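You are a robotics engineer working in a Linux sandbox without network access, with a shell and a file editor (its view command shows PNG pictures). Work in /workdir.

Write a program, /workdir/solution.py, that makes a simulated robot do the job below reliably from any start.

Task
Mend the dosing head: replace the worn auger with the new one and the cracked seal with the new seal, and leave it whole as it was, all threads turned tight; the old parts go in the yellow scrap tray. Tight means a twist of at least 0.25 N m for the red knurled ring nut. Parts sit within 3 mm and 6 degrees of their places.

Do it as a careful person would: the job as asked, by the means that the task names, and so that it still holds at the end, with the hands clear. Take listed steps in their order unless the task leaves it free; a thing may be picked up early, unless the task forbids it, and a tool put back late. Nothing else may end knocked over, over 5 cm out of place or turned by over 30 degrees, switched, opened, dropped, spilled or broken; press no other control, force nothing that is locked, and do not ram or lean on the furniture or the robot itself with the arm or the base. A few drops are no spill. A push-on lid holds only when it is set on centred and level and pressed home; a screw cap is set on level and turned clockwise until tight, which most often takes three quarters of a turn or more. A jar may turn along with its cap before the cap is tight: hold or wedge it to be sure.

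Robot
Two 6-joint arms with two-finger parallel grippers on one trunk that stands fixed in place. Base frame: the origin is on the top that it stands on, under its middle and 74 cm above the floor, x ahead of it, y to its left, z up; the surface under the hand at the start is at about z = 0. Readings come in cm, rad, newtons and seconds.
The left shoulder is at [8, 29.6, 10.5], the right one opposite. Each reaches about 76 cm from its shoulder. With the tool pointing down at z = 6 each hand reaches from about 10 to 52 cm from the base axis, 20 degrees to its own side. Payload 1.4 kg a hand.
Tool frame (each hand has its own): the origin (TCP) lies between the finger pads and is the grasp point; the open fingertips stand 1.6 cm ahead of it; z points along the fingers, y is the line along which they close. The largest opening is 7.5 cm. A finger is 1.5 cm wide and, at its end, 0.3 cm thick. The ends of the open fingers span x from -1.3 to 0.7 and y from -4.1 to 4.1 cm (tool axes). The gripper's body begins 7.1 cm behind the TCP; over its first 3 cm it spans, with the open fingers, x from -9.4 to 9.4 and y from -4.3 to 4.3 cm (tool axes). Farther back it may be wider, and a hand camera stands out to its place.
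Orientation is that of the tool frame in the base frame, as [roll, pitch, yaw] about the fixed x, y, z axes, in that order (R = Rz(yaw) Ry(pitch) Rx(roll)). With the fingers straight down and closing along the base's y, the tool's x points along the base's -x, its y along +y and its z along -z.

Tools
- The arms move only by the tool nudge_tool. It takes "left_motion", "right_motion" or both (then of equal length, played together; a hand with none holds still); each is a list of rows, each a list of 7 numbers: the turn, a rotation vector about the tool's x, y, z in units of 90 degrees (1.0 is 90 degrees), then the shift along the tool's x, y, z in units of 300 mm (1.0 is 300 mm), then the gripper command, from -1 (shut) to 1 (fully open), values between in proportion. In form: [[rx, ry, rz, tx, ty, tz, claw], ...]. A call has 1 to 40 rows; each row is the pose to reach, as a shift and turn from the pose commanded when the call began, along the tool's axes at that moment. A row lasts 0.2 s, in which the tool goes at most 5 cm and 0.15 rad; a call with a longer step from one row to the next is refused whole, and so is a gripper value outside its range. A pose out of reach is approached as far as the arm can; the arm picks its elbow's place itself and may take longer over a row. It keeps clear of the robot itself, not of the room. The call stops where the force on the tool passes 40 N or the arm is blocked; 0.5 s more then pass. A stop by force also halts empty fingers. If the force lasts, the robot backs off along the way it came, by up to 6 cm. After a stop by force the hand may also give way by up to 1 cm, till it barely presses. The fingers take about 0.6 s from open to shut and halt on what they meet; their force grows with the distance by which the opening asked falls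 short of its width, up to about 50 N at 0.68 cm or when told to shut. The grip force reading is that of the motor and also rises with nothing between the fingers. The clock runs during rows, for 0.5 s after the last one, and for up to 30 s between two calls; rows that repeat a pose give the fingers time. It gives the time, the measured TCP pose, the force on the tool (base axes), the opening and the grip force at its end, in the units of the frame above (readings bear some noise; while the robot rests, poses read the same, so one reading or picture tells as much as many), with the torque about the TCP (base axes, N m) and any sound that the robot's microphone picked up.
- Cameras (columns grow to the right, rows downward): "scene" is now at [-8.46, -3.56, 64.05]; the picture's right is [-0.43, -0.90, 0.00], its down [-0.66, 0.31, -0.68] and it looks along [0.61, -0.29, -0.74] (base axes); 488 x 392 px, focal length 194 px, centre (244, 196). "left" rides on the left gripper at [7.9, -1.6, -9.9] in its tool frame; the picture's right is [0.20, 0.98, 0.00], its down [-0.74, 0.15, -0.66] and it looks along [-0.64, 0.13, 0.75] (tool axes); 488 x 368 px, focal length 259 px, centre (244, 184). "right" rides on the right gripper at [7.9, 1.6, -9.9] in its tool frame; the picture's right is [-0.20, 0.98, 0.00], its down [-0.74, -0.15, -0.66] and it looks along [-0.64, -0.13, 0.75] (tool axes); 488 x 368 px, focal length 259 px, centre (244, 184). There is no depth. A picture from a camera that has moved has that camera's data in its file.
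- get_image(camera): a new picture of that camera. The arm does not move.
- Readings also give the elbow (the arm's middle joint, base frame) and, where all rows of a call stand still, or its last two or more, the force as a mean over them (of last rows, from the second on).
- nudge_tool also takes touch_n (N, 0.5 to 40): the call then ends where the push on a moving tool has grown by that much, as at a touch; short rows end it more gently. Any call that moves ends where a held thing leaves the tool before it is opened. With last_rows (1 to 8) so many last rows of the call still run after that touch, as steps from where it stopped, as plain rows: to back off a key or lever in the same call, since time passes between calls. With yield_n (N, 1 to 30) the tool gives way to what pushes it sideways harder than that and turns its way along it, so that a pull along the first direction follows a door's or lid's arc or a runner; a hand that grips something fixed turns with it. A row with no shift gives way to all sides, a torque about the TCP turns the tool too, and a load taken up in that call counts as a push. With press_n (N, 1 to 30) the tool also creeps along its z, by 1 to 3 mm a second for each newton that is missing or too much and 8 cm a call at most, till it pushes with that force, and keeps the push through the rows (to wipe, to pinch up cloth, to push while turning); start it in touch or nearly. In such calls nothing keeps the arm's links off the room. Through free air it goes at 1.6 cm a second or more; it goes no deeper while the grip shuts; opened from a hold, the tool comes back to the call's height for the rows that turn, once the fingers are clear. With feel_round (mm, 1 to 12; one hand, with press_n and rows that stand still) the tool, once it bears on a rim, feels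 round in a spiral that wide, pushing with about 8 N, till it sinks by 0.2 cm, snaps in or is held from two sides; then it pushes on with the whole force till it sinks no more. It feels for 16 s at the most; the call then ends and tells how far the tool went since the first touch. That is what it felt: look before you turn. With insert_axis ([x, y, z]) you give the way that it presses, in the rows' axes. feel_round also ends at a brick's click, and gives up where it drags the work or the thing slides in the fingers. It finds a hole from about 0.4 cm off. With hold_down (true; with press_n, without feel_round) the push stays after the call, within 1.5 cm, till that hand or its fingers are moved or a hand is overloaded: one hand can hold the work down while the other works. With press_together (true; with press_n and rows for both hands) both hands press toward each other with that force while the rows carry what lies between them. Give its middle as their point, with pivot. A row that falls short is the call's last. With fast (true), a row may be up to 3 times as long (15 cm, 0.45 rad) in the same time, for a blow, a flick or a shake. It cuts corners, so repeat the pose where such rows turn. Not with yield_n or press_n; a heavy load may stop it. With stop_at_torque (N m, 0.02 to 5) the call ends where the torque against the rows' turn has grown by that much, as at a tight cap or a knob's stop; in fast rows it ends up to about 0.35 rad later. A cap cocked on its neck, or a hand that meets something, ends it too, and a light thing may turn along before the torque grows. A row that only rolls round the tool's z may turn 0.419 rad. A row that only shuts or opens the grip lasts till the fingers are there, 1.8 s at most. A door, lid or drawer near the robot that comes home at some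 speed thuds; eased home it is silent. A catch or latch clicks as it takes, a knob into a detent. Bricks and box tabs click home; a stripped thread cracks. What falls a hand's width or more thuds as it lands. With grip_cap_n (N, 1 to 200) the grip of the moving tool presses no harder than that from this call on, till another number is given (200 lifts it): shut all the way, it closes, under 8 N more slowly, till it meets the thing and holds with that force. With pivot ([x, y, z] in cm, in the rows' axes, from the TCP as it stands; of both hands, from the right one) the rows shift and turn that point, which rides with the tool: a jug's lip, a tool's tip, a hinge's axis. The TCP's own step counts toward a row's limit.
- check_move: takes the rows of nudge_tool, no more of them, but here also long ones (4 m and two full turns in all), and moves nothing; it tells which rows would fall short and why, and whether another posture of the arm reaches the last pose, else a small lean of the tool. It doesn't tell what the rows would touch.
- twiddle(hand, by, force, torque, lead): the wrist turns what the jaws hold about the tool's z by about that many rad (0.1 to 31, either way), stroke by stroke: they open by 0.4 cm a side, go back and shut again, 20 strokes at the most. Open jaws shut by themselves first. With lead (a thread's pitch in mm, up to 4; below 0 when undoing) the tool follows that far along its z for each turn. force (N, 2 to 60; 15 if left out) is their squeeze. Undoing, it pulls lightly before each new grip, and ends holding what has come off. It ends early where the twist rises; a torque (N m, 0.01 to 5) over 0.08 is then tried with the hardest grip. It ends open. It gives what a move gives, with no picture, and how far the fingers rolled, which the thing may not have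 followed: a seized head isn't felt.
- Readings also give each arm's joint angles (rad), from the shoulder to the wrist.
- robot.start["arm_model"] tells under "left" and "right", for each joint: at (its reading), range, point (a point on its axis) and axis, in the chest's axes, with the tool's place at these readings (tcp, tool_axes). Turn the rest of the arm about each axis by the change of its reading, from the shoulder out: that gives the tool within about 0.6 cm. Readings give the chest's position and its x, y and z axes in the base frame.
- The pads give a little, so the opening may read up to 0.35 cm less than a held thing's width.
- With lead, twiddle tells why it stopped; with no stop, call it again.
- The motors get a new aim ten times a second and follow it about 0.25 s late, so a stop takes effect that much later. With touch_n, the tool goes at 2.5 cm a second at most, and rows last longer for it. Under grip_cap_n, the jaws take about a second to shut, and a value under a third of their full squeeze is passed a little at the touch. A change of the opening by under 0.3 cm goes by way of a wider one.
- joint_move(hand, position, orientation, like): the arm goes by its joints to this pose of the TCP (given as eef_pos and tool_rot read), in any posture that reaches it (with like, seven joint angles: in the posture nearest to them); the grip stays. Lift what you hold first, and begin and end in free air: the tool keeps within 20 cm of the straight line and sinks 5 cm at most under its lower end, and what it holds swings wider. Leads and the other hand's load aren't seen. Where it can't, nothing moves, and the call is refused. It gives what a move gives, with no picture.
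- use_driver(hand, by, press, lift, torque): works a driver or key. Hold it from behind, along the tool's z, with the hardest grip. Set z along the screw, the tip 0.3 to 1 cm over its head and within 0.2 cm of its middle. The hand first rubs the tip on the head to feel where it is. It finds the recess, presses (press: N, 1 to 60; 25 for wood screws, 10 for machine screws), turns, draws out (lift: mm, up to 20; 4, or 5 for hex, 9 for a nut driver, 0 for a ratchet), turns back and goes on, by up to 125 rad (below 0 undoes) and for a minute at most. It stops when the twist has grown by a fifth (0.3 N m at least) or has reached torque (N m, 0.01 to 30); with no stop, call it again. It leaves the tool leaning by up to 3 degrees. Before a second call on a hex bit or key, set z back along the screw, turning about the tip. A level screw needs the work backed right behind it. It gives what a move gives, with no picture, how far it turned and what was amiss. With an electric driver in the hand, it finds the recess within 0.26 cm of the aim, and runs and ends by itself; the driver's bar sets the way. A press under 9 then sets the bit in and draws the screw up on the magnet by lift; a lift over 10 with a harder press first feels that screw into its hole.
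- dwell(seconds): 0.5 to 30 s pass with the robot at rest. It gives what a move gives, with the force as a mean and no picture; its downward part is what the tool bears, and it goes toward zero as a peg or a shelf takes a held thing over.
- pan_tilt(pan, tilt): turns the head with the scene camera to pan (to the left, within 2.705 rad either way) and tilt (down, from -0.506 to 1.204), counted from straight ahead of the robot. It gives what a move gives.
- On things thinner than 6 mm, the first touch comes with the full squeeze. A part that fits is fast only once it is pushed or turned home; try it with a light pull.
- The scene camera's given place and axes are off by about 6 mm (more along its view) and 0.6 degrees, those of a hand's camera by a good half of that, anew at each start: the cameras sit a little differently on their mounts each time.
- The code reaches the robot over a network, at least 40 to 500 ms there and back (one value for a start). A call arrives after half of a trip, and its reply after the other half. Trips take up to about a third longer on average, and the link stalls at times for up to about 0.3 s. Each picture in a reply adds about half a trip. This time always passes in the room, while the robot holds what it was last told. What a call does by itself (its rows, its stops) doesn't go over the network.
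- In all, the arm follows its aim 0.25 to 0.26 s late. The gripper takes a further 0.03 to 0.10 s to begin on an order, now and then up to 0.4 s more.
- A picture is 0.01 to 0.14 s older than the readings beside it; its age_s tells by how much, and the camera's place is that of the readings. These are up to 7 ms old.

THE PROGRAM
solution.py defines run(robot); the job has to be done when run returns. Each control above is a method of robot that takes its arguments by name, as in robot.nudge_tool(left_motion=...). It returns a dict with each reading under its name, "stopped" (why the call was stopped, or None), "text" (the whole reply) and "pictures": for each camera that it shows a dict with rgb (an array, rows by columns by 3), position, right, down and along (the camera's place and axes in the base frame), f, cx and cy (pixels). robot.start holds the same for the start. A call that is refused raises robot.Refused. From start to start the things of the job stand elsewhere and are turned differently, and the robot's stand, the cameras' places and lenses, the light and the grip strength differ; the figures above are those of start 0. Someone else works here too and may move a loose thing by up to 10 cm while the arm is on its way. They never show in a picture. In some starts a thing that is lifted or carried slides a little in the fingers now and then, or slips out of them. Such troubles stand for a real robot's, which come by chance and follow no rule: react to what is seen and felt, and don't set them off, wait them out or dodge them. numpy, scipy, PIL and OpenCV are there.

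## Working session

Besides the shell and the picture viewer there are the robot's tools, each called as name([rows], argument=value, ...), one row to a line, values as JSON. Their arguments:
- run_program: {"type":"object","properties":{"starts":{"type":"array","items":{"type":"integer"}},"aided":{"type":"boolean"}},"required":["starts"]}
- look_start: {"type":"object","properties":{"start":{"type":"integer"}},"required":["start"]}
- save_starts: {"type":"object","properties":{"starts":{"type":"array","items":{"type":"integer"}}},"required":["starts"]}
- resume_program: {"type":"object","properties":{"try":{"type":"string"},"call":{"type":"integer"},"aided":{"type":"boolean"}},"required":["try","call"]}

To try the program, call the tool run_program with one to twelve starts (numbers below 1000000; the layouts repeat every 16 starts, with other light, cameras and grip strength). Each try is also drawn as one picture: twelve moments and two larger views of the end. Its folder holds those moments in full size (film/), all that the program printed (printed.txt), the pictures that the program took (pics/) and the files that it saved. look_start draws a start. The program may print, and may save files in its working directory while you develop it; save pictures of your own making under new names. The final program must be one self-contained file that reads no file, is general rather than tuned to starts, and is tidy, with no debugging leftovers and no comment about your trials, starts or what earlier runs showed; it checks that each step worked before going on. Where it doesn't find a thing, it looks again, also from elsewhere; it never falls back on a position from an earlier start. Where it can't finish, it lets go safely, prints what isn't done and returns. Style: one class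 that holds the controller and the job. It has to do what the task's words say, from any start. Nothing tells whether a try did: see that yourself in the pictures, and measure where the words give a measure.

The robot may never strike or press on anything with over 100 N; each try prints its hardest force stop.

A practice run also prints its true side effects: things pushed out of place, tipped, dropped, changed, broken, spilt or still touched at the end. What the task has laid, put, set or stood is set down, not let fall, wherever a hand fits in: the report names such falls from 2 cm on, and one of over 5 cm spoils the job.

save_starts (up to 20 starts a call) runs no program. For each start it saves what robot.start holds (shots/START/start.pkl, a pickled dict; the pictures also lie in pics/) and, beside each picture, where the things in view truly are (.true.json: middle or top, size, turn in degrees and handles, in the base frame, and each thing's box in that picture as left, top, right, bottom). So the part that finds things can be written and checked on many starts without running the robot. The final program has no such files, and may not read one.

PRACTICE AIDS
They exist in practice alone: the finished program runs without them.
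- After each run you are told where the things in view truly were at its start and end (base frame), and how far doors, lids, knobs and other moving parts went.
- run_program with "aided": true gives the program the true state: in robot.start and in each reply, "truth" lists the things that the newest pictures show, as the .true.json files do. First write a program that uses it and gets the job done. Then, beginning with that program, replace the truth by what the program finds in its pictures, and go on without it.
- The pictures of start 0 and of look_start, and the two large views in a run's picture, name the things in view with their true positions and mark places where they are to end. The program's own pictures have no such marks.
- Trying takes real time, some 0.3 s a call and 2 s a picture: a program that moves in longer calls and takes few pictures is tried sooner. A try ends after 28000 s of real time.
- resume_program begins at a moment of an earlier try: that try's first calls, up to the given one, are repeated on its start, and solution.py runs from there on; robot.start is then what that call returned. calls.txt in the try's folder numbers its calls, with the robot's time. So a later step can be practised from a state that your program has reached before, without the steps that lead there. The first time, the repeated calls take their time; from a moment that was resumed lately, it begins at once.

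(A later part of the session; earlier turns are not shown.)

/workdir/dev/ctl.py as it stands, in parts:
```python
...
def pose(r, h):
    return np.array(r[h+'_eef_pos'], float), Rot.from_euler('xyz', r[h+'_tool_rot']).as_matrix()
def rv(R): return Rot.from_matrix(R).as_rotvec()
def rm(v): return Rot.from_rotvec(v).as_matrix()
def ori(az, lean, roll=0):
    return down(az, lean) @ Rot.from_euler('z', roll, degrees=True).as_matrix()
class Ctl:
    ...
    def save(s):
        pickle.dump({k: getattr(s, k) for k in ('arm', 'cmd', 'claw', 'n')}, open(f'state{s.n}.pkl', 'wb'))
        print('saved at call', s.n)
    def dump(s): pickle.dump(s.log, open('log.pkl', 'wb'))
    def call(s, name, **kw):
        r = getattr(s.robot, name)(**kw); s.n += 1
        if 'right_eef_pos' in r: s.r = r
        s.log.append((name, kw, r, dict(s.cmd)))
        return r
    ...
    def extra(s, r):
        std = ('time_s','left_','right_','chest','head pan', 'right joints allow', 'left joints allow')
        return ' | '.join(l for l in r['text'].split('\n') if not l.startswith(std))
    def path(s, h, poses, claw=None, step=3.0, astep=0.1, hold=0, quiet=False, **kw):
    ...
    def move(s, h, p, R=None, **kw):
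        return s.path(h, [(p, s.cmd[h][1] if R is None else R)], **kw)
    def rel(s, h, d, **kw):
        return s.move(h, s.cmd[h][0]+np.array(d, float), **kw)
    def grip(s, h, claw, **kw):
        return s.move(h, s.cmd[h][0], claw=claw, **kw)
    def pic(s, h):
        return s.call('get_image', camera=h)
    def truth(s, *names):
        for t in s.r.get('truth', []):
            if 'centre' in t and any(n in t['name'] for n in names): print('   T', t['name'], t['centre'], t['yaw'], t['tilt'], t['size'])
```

View /workdir/pics/z.png

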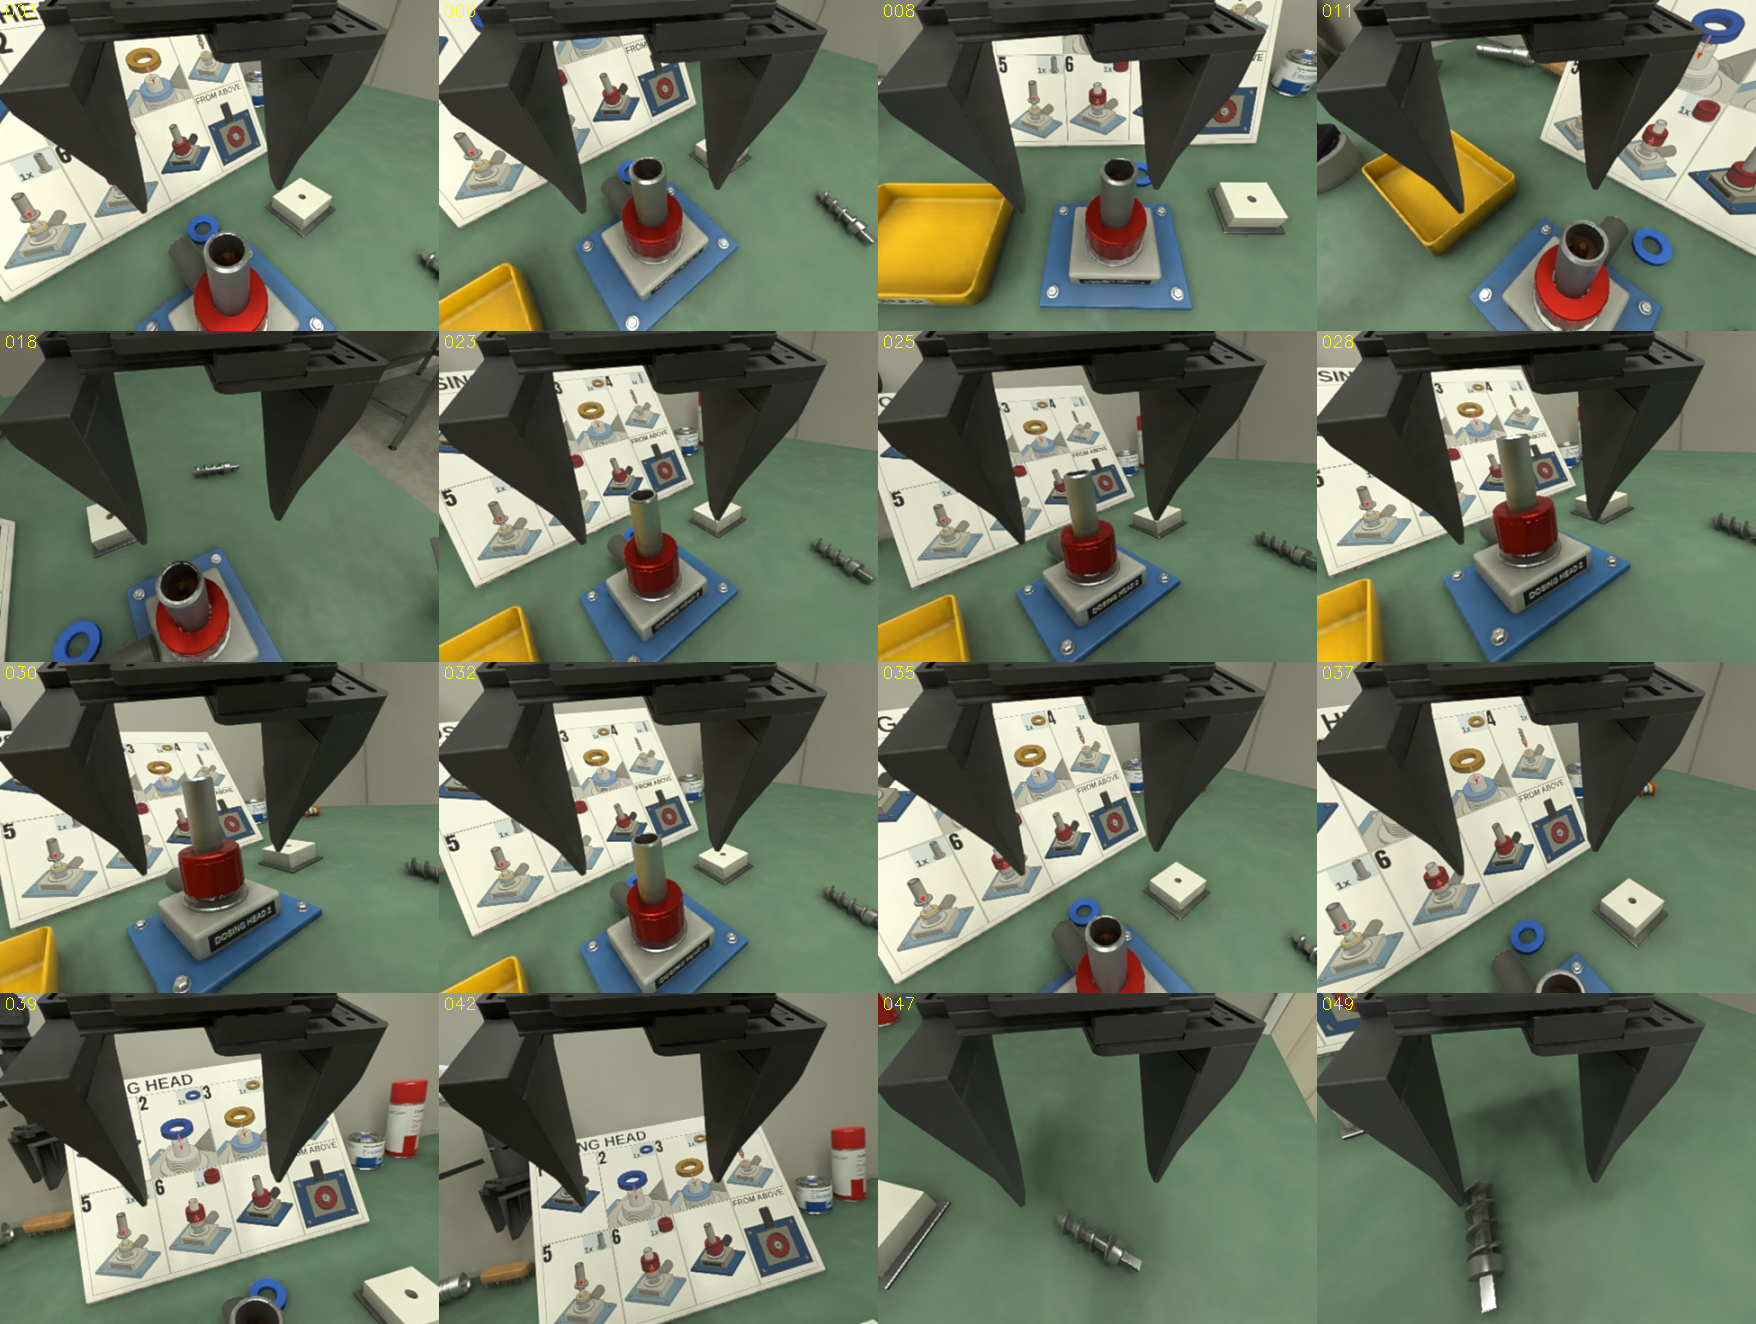

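```bash
cd /workdir; python3 -c "
import cv2, numpy as np
def L(n): return cv2.imread(f'runs/003_start7/pics/{n}_right.png')[::-1,::-1]
def Z(im,x,y,w,h,s): return cv2.resize(im[y:y+h,x:x+w],None,fx=s,fy=s,interpolation=cv2.INTER_CUBIC)
a=Z(L('049'),130,195,110,170,4); b=Z(L('047'),180,195,130,170,4); c=Z(L('039'),80,100,200,170,4)
cv2.imwrite('pics/z.png',np.hstack([a,b,c]))
"; grep -n "new auger" -r runs/003_start7/pics/*.json | head -3; python3 -c "
import pickle
log=pickle.load(open('/workdir/runs/003_start7/log.pkl','rb'))
for i,(n,kw,r,cmd) in enumerate(log):
    if n=='get_image':
        print(i,r['time_s'] if 'time_s' in r else None,[(t['centre'],t['yaw']) for t in r['truth'] if t['name']=='new auger'])
print(log[2][2].keys())
"
```

```text
3 None [([39.9, -42.6, 1.0], 118.0)]
5 None [([39.9, -42.6, 1.0], 118.0)]
7 None [([39.9, -42.6, 1.0], 118.0)]
9 None [([39.9, -42.6, 1.0], 118.0)]
11 None [([39.9, -42.6, 1.0], 118.0)]
13 None [([39.9, -42.6, 1.0], 118.0)]
15 None [([39.9, -42.6, 1.0], 118.0)]
17 None [([39.9, -42.6, 1.0], 118.0)]
19 None [([39.9, -42.6, 1.0], 118.0)]
21 None [([39.9, -42.6, 1.0], 118.0)]
23 None [([39.9, -42.6, 1.0], 118.0)]
25 None [([39.9, -42.6, 1.0], 118.0)]
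27 None [([39.9, -42.6, 1.0], 118.0)]
29 None [([39.9, -42.6, 1.0], 118.0)]
31 None [([39.9, -42.6, 1.0], 118.0)]
33 None [([39.9, -42.6, 1.0], 118.0)]
35 None [([39.9, -42.6, 1.0], 118.0)]
37 None [([39.9, -42.6, 1.0], 118.0)]
39 None [([39.9, -42.6, 1.0], 118.0)]
41 None [([39.9, -42.6, 1.0], 118.0)]
43 None [([40.4, -42.8, 1.0], 106.0)]
45 None [([40.9, -45.6, 0.9], -81.0)]
47 None [([40.5, -45.3, 0.9], -72.0)]
49 None [([37.0, -43.8, 1.0], -135.0)]
dict_keys(['stopped', 'text', 'time_s', 'left_eef_pos', 'left_tool_rot', 'left_wrist_force', 'left_torque', 'left_finger_gap', 'left_finger_force', 'left_joint angles', 'left_elbow', 'right_eef_pos', 'right_tool_rot', 'right_wrist_force', 'right_torque', 'right_finger_gap', 'right_finger_force', 'right_joint angles', 'right_elbow', "right joints allow a turn about the tool's z of", 'chest position', 'chest axes', 'head pan, tilt', 'truth', 'pictures'])
```

View /workdir/pics/z.png

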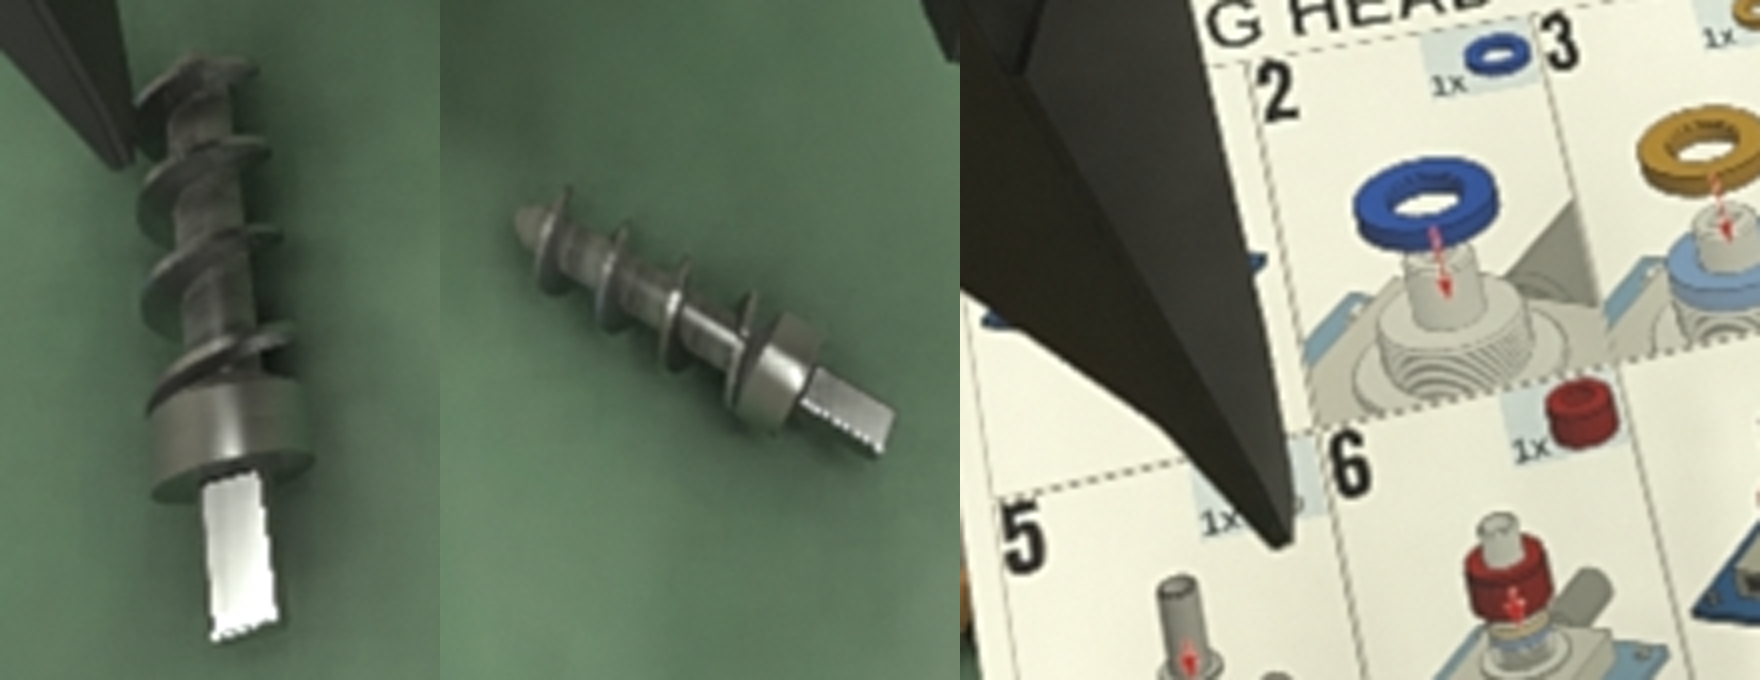

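```bash
cd /workdir; python3 -c "
import cv2, numpy as np
def L(n): return cv2.imread(f'runs/003_start7/pics/{n}_right.png')[::-1,::-1]
def Z(im,x,y,w,h,s): return cv2.resize(im[y:y+h,x:x+w],None,fx=s,fy=s,interpolation=cv2.INTER_CUBIC)
a=Z(L('008'),165,158,200,210,4); b=Z(L('028'),130,158,230,210,4)
cv2.imwrite('pics/z.png',np.hstack([a,b]))
"
```

```text
(no output)
```

View /workdir/pics/z.png

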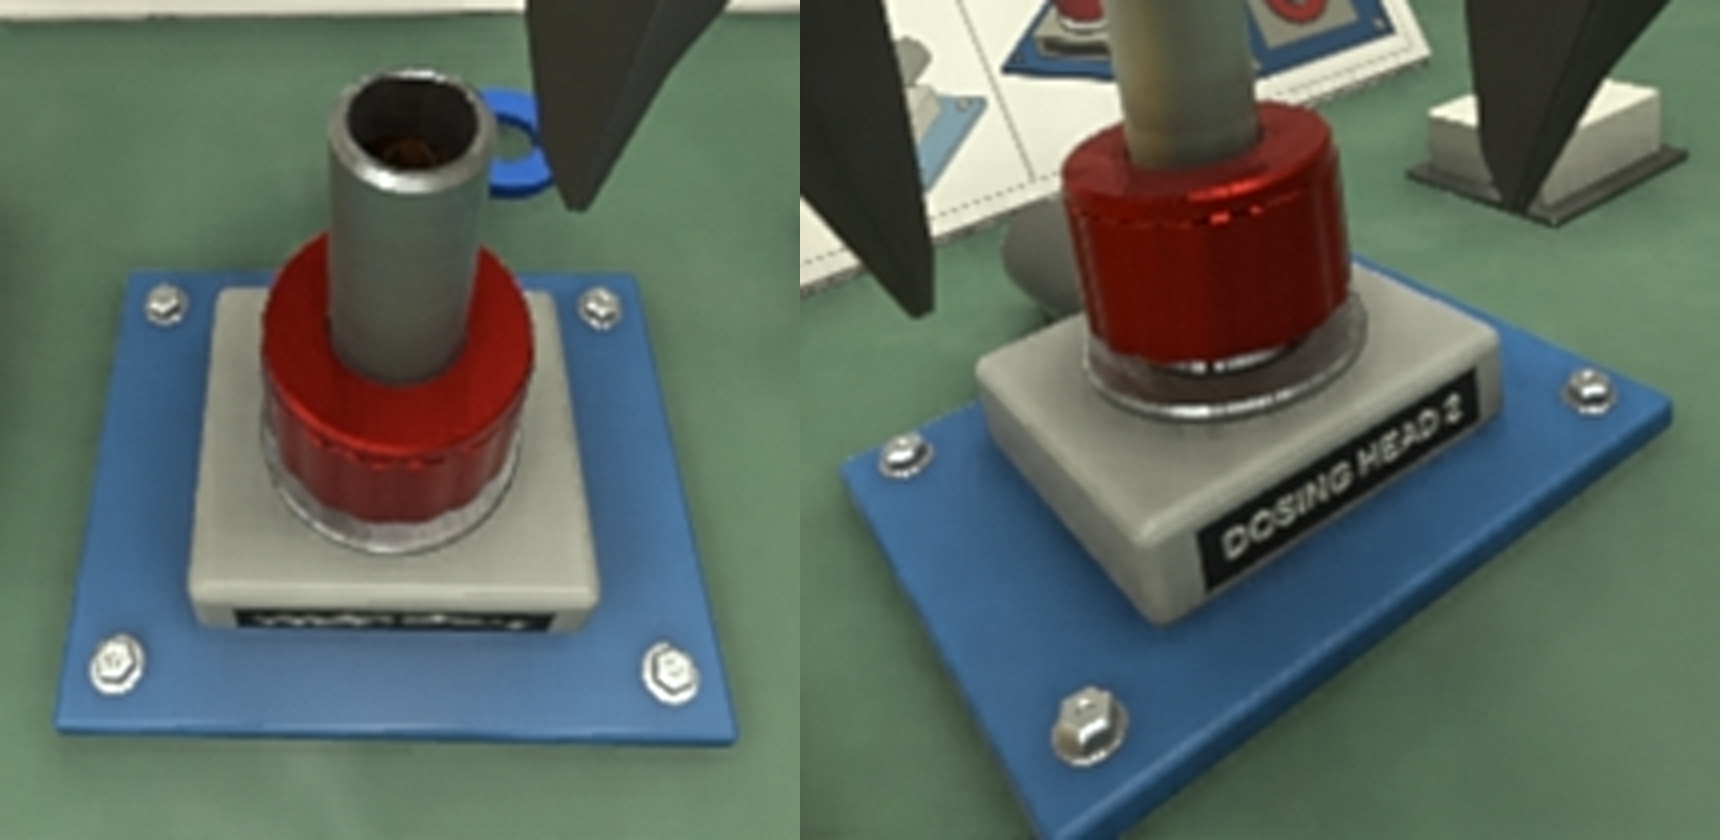

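```bash
cd /workdir/dev; cat > v0.py <<'EOF'
from ctl import *
import cv2
log=pickle.load(open('../runs/003_start7/log.pkl','rb'))
views=[(r, r['pictures']['right']) for n,kw,r,cmd in log if n=='get_image']
def ray(p,u,v): return p['along']+(u-p['cx'])/p['f']*p['right']+(v-p['cy'])/p['f']*p['down']
def hit(p,u,v,z): d=ray(p,u,v); return p['position']+d*(z-p['position'][2])/d[2]
if __name__=='__main__':
    r,p=views[2]
    P=[hit(p,487-(x/4+165),367-(y/4+158),0.8) for x,y in [(130,273),(636,274),(737,733),(55,722),(165,305),(600,308),(669,675),(116,662)]]
    P=np.array(P); print(P); print([np.linalg.norm(P[i]-P[(i+1)%4]) for i in range(4)], [np.linalg.norm(P[4+i]-P[4+(i+1)%4]) for i in range(4)], P[:4].mean(0))
    P=np.array([hit(p,487-(x/4+165),367-(y/4+158),3.4) for x,y in [(214,288),(553,291),(602,595),(186,587)]]); print([np.linalg.norm(P[i]-P[(i+1)%4]) for i in range(4)], P[:4].mean(0))
    for r,p in views[:3]:
        t,R=pose(r,'right'); print(R.T@(p['position']-t), R.T@p['right'],R.T@p['down'],R.T@p['along'])
    im=views[2][1]['rgb'][::-1,::-1]
    print(im[300,176:192]); print(im[225:232,210])
EOF
python3 v0.py
```

```text
[[ 31.75 -11.62   0.8 ]
 [ 42.39 -21.88   0.8 ]
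 [ 34.27 -30.14   0.8 ]
 [ 23.63 -19.71   0.8 ]
 [ 31.83 -13.17   0.8 ]
 [ 40.71 -21.82   0.8 ]
 [ 34.16 -28.48   0.8 ]
 [ 25.31 -19.68   0.8 ]]
[np.float64(14.776432896527675), np.float64(11.584233861468519), np.float64(14.898158903119862), np.float64(11.467287067763927)] [np.float64(12.398058577118375), np.float64(9.337907503270639), np.float64(12.486447009250993), np.float64(9.210232127173937)] [ 33.01 -20.84   0.8 ]
[np.float64(8.805588365958211), np.float64(7.390040680663395), np.float64(8.849209008990961), np.float64(7.3434844909737125)] [ 32.91 -20.77   3.4 ]Traceback (most recent call last):
  File "/workdir/dev/v0.py", line 13, in <module>
    t,R=pose(r,'right'); print(R.T@(p['position']-t), R.T@p['right'],R.T@p['down'],R.T@p['along'])
        ~~~~^^^^^^^^^^^
  File "/workdir/dev/ctl.py", line 5, in pose
    return np.array(r[h+'_eef_pos'], float), Rot.from_euler('xyz', r[h+'_tool_rot']).as_matrix()
                    ~^^^^^^^^^^^^^^
KeyError: 'right_eef_pos'
```

```bash
cd /workdir/dev; cat > vis.py <<'EOF'
from ctl import *
import cv2
from scipy.ndimage import map_coordinates
from scipy.optimize import least_squares
def load(run, cam='right'):
    import glob
    log=pickle.load(open(glob.glob(f'/workdir/runs/{run}*/log.pkl')[0],'rb')); out=[]; last=None
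    for i,(n,kw,r,cmd) in enumerate(log):
        if 'right_eef_pos' in r: last=r
        if cam in r.get('pictures',{}): out.append(dict(r=last,pic=r['pictures'][cam],truth=r.get('truth'),i=i,cmd=cmd))
    return out
def campose(p): return np.array(p['position'],float), np.array([p['right'],p['down'],p['along']]).T
def proj(P,c,R,p):
    X=(P-c)@R
    return np.stack([p['cx']+p['f']*X[...,0]/X[...,2], p['cy']+p['f']*X[...,1]/X[...,2]],-1)
def box(a,b,z0,z1): return np.array([[sx*a,sy*b,z] for sx in(-1,1) for sy in(-1,1) for z in(z0,z1)])
def lathe(prof,n=48):
    a=np.arange(n)*2*np.pi/n
    return np.vstack([np.c_[r*np.cos(a),r*np.sin(a),np.full(n,z)] for r,z in prof])
def outline(uv,step=3.0):
    h=cv2.convexHull(uv.astype(np.float32),returnPoints=False)[:,0]
    a,b=h,np.roll(h,-1); L=np.linalg.norm(uv[b]-uv[a],axis=1); S=np.r_[0,np.cumsum(L)]
    s=np.arange(step/2,S[-1],step); k=np.searchsorted(S,s,side='right')-1; t=(s-S[k])/L[k]
    d=(uv[b]-uv[a])[k]/L[k][:,None]; n=np.c_[d[:,1],-d[:,0]]
    pt=uv[a[k]]*(1-t[:,None])+uv[b[k]]*t[:,None]
    n*=np.sign(((pt-uv[h].mean(0))*n).sum(1))[:,None]
    return a[k],b[k],t,n
def sample(im,xy):
    return cv2.remap(im,(xy[...,0]-0.5).astype(np.float32),(xy[...,1]-0.5).astype(np.float32),cv2.INTER_LINEAR,borderMode=cv2.BORDER_CONSTANT,borderValue=0)
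def classes(rgb):
    f=cv2.GaussianBlur(rgb.astype(np.float32),(0,0),0.7)+6
    r=np.log(f[...,0]/f[...,1]); b=np.log(f[...,2]/f[...,1])
    return dict(blue=(b>0.08)&(r<-0.2), red=(r>0.7), green=(r<-0.15)&(b<-0.08))
def edges(rgb,inside,outside,pt,n,w):
    s=np.arange(-w-4,w+4.01,0.5); xy=pt[:,None]+n[:,None]*s[None,:,None]
    I=sample(inside.astype(np.float32),xy); O=sample(outside.astype(np.float32),xy); C=sample(rgb.astype(np.float32),xy)
    m=len(s); ks=np.arange(8,m-8)
    sc=np.stack([I[:,k-7:k-2].mean(1)*O[:,k+3:k+8].mean(1)-0.3*np.abs(I[:,k]-0.5)*0.5-0.01*abs(s[k]) for k in ks],1)
    k=ks[sc.argmax(1)]; ok=sc.max(1)>0.55; idx=np.arange(len(pt))
    W=np.stack([C[idx,k+j] for j in range(-6,7)],1)
    ci,co=W[:,:2].mean(1),W[:,-2:].mean(1); d=ci-co
    a=((W-co[:,None])*d[:,None]).sum(2)/((d*d).sum(1)[:,None]+1e-6)
    off=s[k]+(np.clip(a[:,2:-2],-0.2,1.2).sum(1)-4.5)*0.5
    return pt+n*off[:,None], ok
def show(rgb,pts,sc=3):
    im=cv2.resize(rgb[...,::-1].copy(),None,fx=sc,fy=sc,interpolation=cv2.INTER_CUBIC)
    for P,col in pts:
        for u,v in P:
            if abs(u)<2000 and abs(v)<2000: cv2.circle(im,(int(u*sc),int(v*sc)),1,col,-1)
    return im[::-1,::-1].copy()
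EOF
cat > v1.py <<'EOF'
from vis import *
V=load('003')[1:19]
H=np.array([33.6,-20.2,0]); RH=rm([0,0,-np.pi/4])
def shapes(s):
    return dict(plate=(box(s[0],s[1],0,s[2])@RH.T+H,'blue','green'),
       nut=(lathe([(s[3],s[4]),(s[3],7.3),(s[5],7.8)])+H,'red',None),
       seal=(lathe([(2.03,0),(2.03,0.8)])+[44.6,-15.1,0],'blue','green'))
s=np.array([7.5,5.8,0.8,2.85,4.4,2.7]); D=np.zeros((len(V),6))
def cam(v,d):
    c,R=campose(v['pic']); return c+d[:3], rm(d[3:])@R
for it,w in enumerate([22,18,12,8,5,3,3,3]):
    M=[]
    for v,d in zip(V,D):
        c,R=cam(v,d); cl=classes(v['pic']['rgb']); m=[]
        for name,(P,ci,co) in shapes(s).items():
            if ((P-c)@R)[:,2].min()<1: continue
            uv=proj(P,c,R,v['pic']); a,b,t,n=outline(uv); X=P[a]*(1-t[:,None])+P[b]*t[:,None]
            pt=proj(X,c,R,v['pic'])
            out=cl[co] if co else ~cl[ci]&(v['pic']['rgb'].max(2)>60)
            e,ok=edges(v['pic']['rgb'],cl[ci],out,pt,n,w)
            m.append((name,a[ok],b[ok],t[ok],n[ok],e[ok]))
        M.append(m)
    def resv(k,sh,d):
        c,R=cam(V[k],d); r=[]
        for name,a,b,t,n,e in M[k]:
            P=sh[name][0]; X=P[a]*(1-t[:,None])+P[b]*t[:,None]
            r.append(((proj(X,c,R,V[k]['pic'])-e)*n).sum(1))
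        return np.concatenate(r+[d[:3]/1.0*0.5,d[3:]/0.05*0.5])
    def res(x):
        sh=shapes(x[:6]); return np.concatenate([resv(k,sh,x[6+6*k:12+6*k]) for k in range(len(V))]+[(x[:6]-s)*(30 if it<3 else 1)])
    x=least_squares(res,np.r_[s,D.ravel()],loss='cauchy',f_scale=max(0.5,w/6),max_nfev=15).x
    s=x[:6]; D=x[6:].reshape(-1,6); print(it,s,np.median(np.abs(res(x))))
ims=[]
for k,(v,d) in enumerate(zip(V,D)):
    c,R=cam(v,d); t,Rt=pose(v['r'],'right'); c0,R0=campose(v['pic'])
    tt=c+rm(d[3:])@(t-c0)
    print(v['i'],'dcam',d[:3],'drot',np.degrees(d[3:]),'dtcp',tt-t,len(resv(k,shapes(s),d)),np.median(np.abs(resv(k,shapes(s),d))).round(2))
    pts=[]
    for name,(P,ci,co) in shapes(s).items():
        uv=proj(P,c,R,v['pic']); a,b,t,n=outline(uv); pts.append((uv[a]*(1-t[:,None])+uv[b]*t[:,None],(0,255,255)))
    pts+=[(m[5],(255,0,255)) for m in M[k]]
    pts.append((proj(lathe([(1.3,14)])+H,c,R,v['pic']),(0,255,0)))
    ims.append(show(v['pic']['rgb'],pts)[400:,300:1200])
pickle.dump((s,D),open('v1.pkl','wb'))
cv2.imwrite('../pics/z.png',np.vstack([np.hstack([ims[1],ims[2]]),np.hstack([ims[3],ims[10]])]))
EOF
time python3 v1.py
```

```text
0 [7.45 5.89 0.79 2.74 4.41 2.69] 0.5088290309267745
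1 [7.45 5.91 0.78 2.73 4.39 2.73] 0.2538722447681251
2 [7.47 5.92 0.8  2.55 4.18 2.8 ] 0.2450346531536306
3 [7.48 5.93 0.79 2.41 4.05 2.81] 0.21747501339253328
4 [7.47 5.92 0.79 2.37 4.09 2.8 ] 0.19376519421062183
5 [7.48 5.93 0.79 2.39 4.14 2.8 ] 0.17146533059135338
6 [7.48 5.93 0.79 2.36 4.14 2.8 ] 0.17180436439170788
7 [7.48 5.93 0.79 2.36 4.14 2.8 ] 0.17272994034537736
3 dcam [ 0.24 -0.39 -0.01] drot [ 0.98 -0.53  0.05] dtcp [ 0.31 -0.24  0.1 ] 145 0.15
5 dcam [ 0.21 -0.35  0.04] drot [ 0.99 -0.65 -0.29] dtcp [ 0.33 -0.22  0.15] 213 0.16
7 dcam [ 0.22 -0.1  -0.06] drot [ 1.2  -0.53 -0.47] dtcp [0.36 0.06 0.12] 230 0.17
9 dcam [ 0.17  0.26 -0.24] drot [ 1.41 -0.21 -0.54] dtcp [ 0.28  0.5  -0.03] 226 0.2
11 dcam [ 0.19 -0.27  0.07] drot [ 0.96 -0.55  0.06] dtcp [ 0.28 -0.1   0.18] 210 0.19
13 dcam [-0.02 -0.61  0.17] drot [ 1.11 -0.41  0.4 ] dtcp [ 0.08 -0.37  0.14] 188 0.3
15 dcam [-0.56 -0.45  0.11] drot [ 0.67 -1.02  0.43] dtcp [-0.33 -0.31  0.07] 210 0.23
17 dcam [ 0.19 -0.35  0.11] drot [ 0.93 -0.51 -0.41] dtcp [ 0.29 -0.25  0.2 ] 208 0.19
19 dcam [-0.   -0.22  0.34] drot [ 0.81 -0.43 -0.33] dtcp [ 0.06 -0.19  0.45] 165 0.18
21 dcam [-0.21 -0.39  0.18] drot [ 0.83 -0.99  0.23] dtcp [-0.14 -0.28  0.41] 167 0.12
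23 dcam [-0.1  -0.51  0.19] drot [ 0.96 -0.83  0.48] dtcp [-0.05 -0.34  0.4 ] 179 0.15
25 dcam [-0.14 -0.48  0.13] drot [ 0.85 -0.97  0.46] dtcp [-0.12 -0.34  0.37] 151 0.15
27 dcam [ 0.03 -0.21  0.34] drot [ 0.7  -0.48 -0.08] dtcp [ 0.08 -0.15  0.46] 151 0.17
29 dcam [ 0.24 -0.27 -0.02] drot [ 0.83 -0.59  0.25] dtcp [ 0.31 -0.11  0.11] 113 0.13
31 dcam [ 0.12 -0.91 -0.32] drot [ 1.6  -0.97  1.29] dtcp [ 0.2  -0.47 -0.09] 78 0.2
33 dcam [ 0.78  0.28 -1.11] drot [ 0.77 -1.22  0.29] dtcp [ 0.85  0.4  -0.82] 34 0.12
35 dcam [0. 0. 0.] drot [ 0.  0. -0.] dtcp [0. 0. 0.] 6 0.0
37 dcam [ 0.14 -0.29  0.13] drot [ 0.65 -1.04  0.45] dtcp [ 0.26 -0.13  0.34] 121 0.1
real	0m52.951s
user	1m3.560s
sys	0m0.535s
```

View /workdir/pics/z.png

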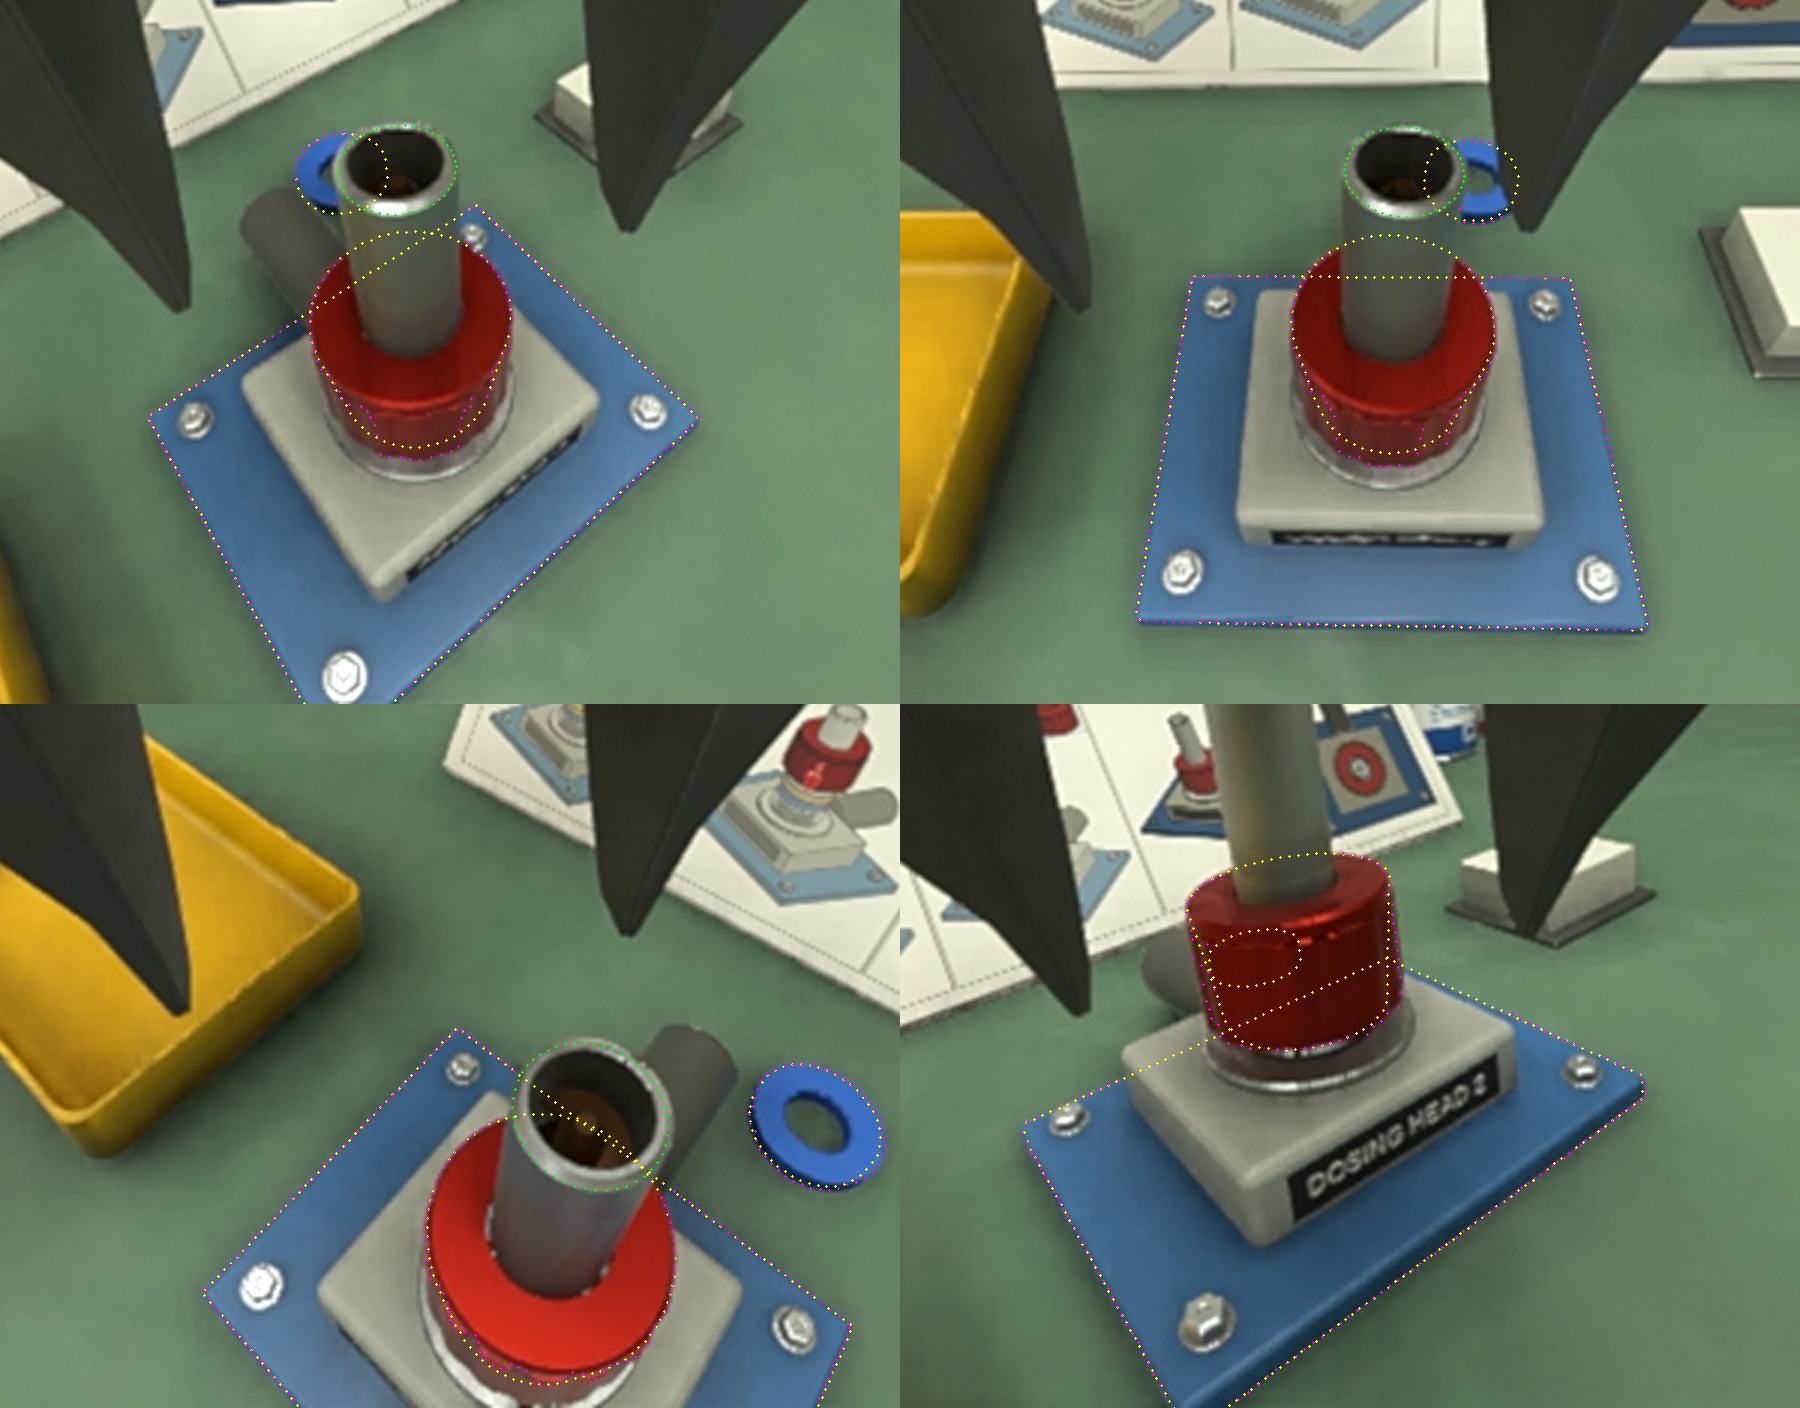

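```bash
cd /workdir; cat > solution.py <<'EOF'
import sys; sys.path.insert(0, '/workdir/dev')
from ctl import *
def run(robot):
    c = Ctl(robot); h='right'
    try:
        H = np.array([33.6, -20.2, 0]); dT=np.array([0.3,-0.2,0.15]); dR=rm(np.radians([1,-0.55,0]))
        def go(p,R,n=2,**kw):
            p=np.array(p)-dT; R=dR.T@R
            c.move(h,p,R,hold=1,**kw)
            for i in range(n):
                pm,Rm=pose(c.r,h)
                c.move(h,c.cmd[h][0]+p-pm,R@Rm.T@c.cmd[h][1],hold=1)
        c.move(h, [37, -29, 15], ori(0, 3))
        c.move(h, H+[0,-3,16.8], ori(19.5, 3))
        c.move(h, H+[0,0,16.5], ori(19.5, 0))
        go(H+[0,0,11], ori(19.5,0)); c.pic(h)
        go(H+[0,0,7.7], ori(19.5,0)); c.pic(h)
        c.save()
        c.grip(h,-1); c.pic(h); c.truth('nut','tube')
        for i in range(5):
            r=c.call('twiddle',hand=h,by=-3.14,force=40,lead=-2); print(c.extra(r), r['right_eef_pos'], r['right_tool_rot'], r['right_finger_gap'], r['right_wrist_force'], r['right_torque'],r['time_s'])
            c.pic(h); c.truth('nut','tube')
    finally:
        c.dump()
EOF
```

```text
(no output)
```

run_program(starts=[7], aided=true)

```text
start 7: the program ran to its end; ended at 134 s after 23 calls; force stops 0; side effects: none; picture: runs/004_start7/film.png
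truly, at the start (base frame, cm): new seal middle [44.6, -15.1, 0.4], turned 55.0 degrees; dosing tube middle [33.6, -20.2, 10.4], turned -45.0 degrees; new auger middle [39.9, -42.6, 1.0], turned 118.0 degrees; red knurled ring nut middle [33.6, -20.2, 6.1], turned -45.0 degrees; yellow scrap tray top [18.7, -4.6, 0.4], turned -45.0 degrees; nail brush middle [38.9, 29.0, 1.7], turned -53.0 degrees; auger holder middle [49.5, -28.3, 1.3], turned -45.0 degrees; torch middle [26.2, 38.9, 2.2], turned -31.0 degrees; leaflet middle [54.9, -2.8, 13.3], turned -44.0 degrees; yellow scrap tray middle [18.7, -4.6, 1.8], turned -45.0 degrees
truly, at the end (base frame, cm): new seal middle [44.6, -15.1, 0.4], turned 55.0 degrees; dosing tube middle [33.6, -20.1, 10.4], turned -44.0 degrees; new auger middle [39.9, -42.6, 1.0], turned 118.0 degrees; red knurled ring nut middle [33.6, -20.2, 6.5], turned 86.0 degrees; yellow scrap tray top [18.7, -4.6, 0.4], turned -45.0 degrees; nail brush middle [38.9, 29.0, 1.7], turned -53.0 degrees; auger holder middle [49.5, -28.3, 1.3], turned -45.0 degrees; yellow scrap tray middle [18.7, -4.6, 1.8], turned -45.0 degrees; torch middle [26.2, 38.9, 2.2], turned -31.0 degrees; leaflet middle [54.9, -2.8, 13.3], turned -44.0 degrees
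0.06] [0.66 0.19 0.12] F [1.6, 0.1, 1.7] gap 7.51 0.1 None 
2 right [ 33.6 -23.2  16.8] err [ 0.71  0.12 -0.33] [ 0.59 -0.2  -1.68] F [2.5, 0.6, 2.5] gap 7.51 0.0 None 
3 right [ 33.6 -20.2  16.5] err [-0.01 -0.05 -0.07] [ 0.81 -0.44  0.93] F [-1.4, -1.0, -4.3] gap 7.51 0.1 None 
4 right [ 33.3  -20.    10.85] err [-0.14 -0.11  0.5 ] [0.85 0.49 0.18] F [1.2, -0.1, 1.1] gap 7.51 0.1 None 
5 right [ 33.44 -19.89  10.35] err [ 0.04 -0.04  0.58] [ 1.01 -0.36  0.2 ] F [1.6, 0.4, 1.0] gap 7.51 0.0 None 
6 right [ 33.26 -19.96  10.27] err [0.18 0.12 0.61] [ 1.   -1.08  0.28] F [-0.1, -1.4, 0.0] gap 7.51 0.1 None 
8 right [ 33.3  -20.     7.55] err [-0.02  0.02  0.8 ] [ 0.17 -0.72 -0.09] F [0.5, -0.1, 1.5] gap 7.51 0.0 None 
9 right [ 33.32 -20.02   6.75] err [0.09 0.11 0.84] [ 0.12 -0.98 -0.07] F [0.9, -0.5, 4.5] gap 7.51 0.0 None 
10 right [ 33.21 -20.11   6.71] err [0.21 0.15 0.87] [ 0.17 -1.19 -0.17] F [1.6, 0.2, 6.6] gap 7.51 0.0 None 
saved at call 11
12 right [ 33.21 -20.11   6.71] err [ 0.29 -0.14  0.88] [-0.54 -1.39 -0.04] F [0.5, 0.4, 5.9] gap 5.66 55.9 None 
   T dosing tube [33.6, -20.1, 10.4] -45.0 0 [4.1, 4.1, 7.2]
   T red knurled ring nut [33.6, -20.2, 6.1] -45.0 0 [5.7, 5.7, 3.4]
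fingers rolled: -3.142 | strokes: 3 [33.43, -20.34, 7.8] [-3.13, -0.012, -2.962] 7.17 [0.4, 0.1, -0.3] [-0.03, 0.04, 0.03] 37.3
   T dosing tube [33.6, -20.1, 10.4] -44.0 0 [4.1, 4.1, 7.2]
   T red knurled ring nut [33.6, -20.2, 6.2] 124.0 0 [5.7, 5.7, 3.4]
fingers rolled: -3.142 | strokes: 3 [33.49, -20.25, 7.78] [-3.11, -0.009, -3.097] 7.16 [0.5, 0.5, 0.0] [-0.04, 0.0, -0.02] 60.1
   T dosing tube [33.6, -20.1, 10.4] -44.0 0 [4.1, 4.1, 7.2]
   T red knurled ring nut [33.6, -20.2, 6.3] -65.0 0 [5.7, 5.7, 3.4]
fingers rolled: -3.142 | strokes: 3 [33.49, -20.22, 7.8] [-3.112, 0.0, 3.049] 7.17 [-0.1, -0.1, 0.2] [-0.02, 0.01, -0.01] 85.2
   T dosing tube [33.6, -20.1, 10.4] -44.0 0 [4.1, 4.1, 7.2]
   T red knurled ring nut [33.6, -20.2, 6.4] 106.0 0 [5.7, 5.7, 3.4]
fingers rolled: -3.142 | strokes: 3 [33.55, -20.18, 7.71] [-3.105, -0.003, 2.866] 7.17 [-0.2, -0.1, 0.3] [-0.01, -0.03, 0.01] 109.3
   T dosing tube [33.6, -20.1, 10.4] -44.0 0 [4.1, 4.1, 7.2]
   T red knurled ring nut [33.6, -20.2, 6.5] -84.0 0 [5.7, 5.7, 3.4]
fingers rolled: -3.142 | strokes: 3 [33.46, -20.06, 7.78] [-3.093, -0.003, 2.691] 7.15 [1.5, 0.7, 0.4] [-0.01, 0.0, 0.01] 133.5
   T dosing tube [33.6, -20.1, 10.4] -44.0 0 [4.1, 4.1, 7.2]
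   T red knurled ring nut [33.6, -20.2, 6.5] 86.0 0 [5.7, 5.7, 3.4]
```

```bash
cd /workdir; cat >> dev/ctl.py <<'EOF'
    def go(s,h,p,R,n=2,**kw):
        p=np.array(p,float)-s.dT; R=s.dR.T@R
        pm,Rm=pose(s.r,h)
        s.move(h,p,R,hold=1,quiet=True,**kw)
        for i in range(n):
            pm,Rm=pose(s.r,h)
            s.move(h,s.cmd[h][0]+p-pm,R@Rm.T@s.cmd[h][1],hold=1,quiet=True)
        pm,Rm=pose(s.r,h); print(s.n,'go',p+s.dT,'err',pm-p,np.degrees(rv(Rm@R.T)),'F',s.r[h+'_wrist_force'],s.r['stopped'],s.extra(s.r))
    def sync(s,h): s.cmd[h]=pose(s.r,h)
    dT=np.array([0.3,-0.2,0.15]); dR=rm(np.radians([1,-0.55,0]))
EOF
cat > solution.py <<'EOF'
import sys; sys.path.insert(0, '/workdir/dev')
from ctl import *
def run(robot):
    c = Ctl(robot,'/workdir/runs/004_start7/state11.pkl'); h='right'; c.n=23
    try:
        H = np.array([33.6, -20.2, 0])
        c.call('dwell',seconds=0.5); c.sync(h)
        c.rel(h,[0,0,5])
        r=c.call('joint_move',hand=h,position=list(H+[-0.1,0.3,13]),orientation=list(Rot.from_matrix(ori(19.5,30)).as_euler('xyz'))); print(c.extra(r),r['right_eef_pos'],np.degrees(rv(pose(r,h)[1]@ori(19.5,30).T)),r['time_s'])
        c.cmd[h]=(H+[-0.1,0.3,13],ori(19.5,30))
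        c.dT=np.array([0,-0.3,0.4])
        c.go(h,H+[0,0,12.7],ori(19.5,30)); c.pic(h)
        c.grip(h,-1); c.pic(h); c.truth('nut','tube')
        c.save()
        for i in range(3):
            c.rel(h,[0,0,3.7],step=1); c.pic(h); c.truth('nut','tube','auger','seal','ring')
        c.move(h,[26,-34,23],ori(-11,30)); c.pic(h); c.truth('nut','tube','auger','seal','ring')
        c.move(h,[26,-34,9],ori(-11,30)); c.pic(h); c.truth('nut','tube')
        c.rel(h,[0,0,-5],touch_n=6,step=1); c.pic(h); c.truth('nut','tube')
        c.grip(h,1); c.rel(h,[0,0,9]); c.pic(h); c.truth('nut','tube')
        c.save()
        c.move(h,H+[-4,-1.4,15],ori(19.5,15)); c.pic(h); c.truth('auger','seal','ring','')
        c.move(h,H+[-3,-1,10],ori(19.5,30)); c.pic(h)
        c.move(h,H+[0,0,8],ori(19.5,30)); c.pic(h)
        c.save()
    finally:
        c.dump()
EOF
```

```text
(no output)
```

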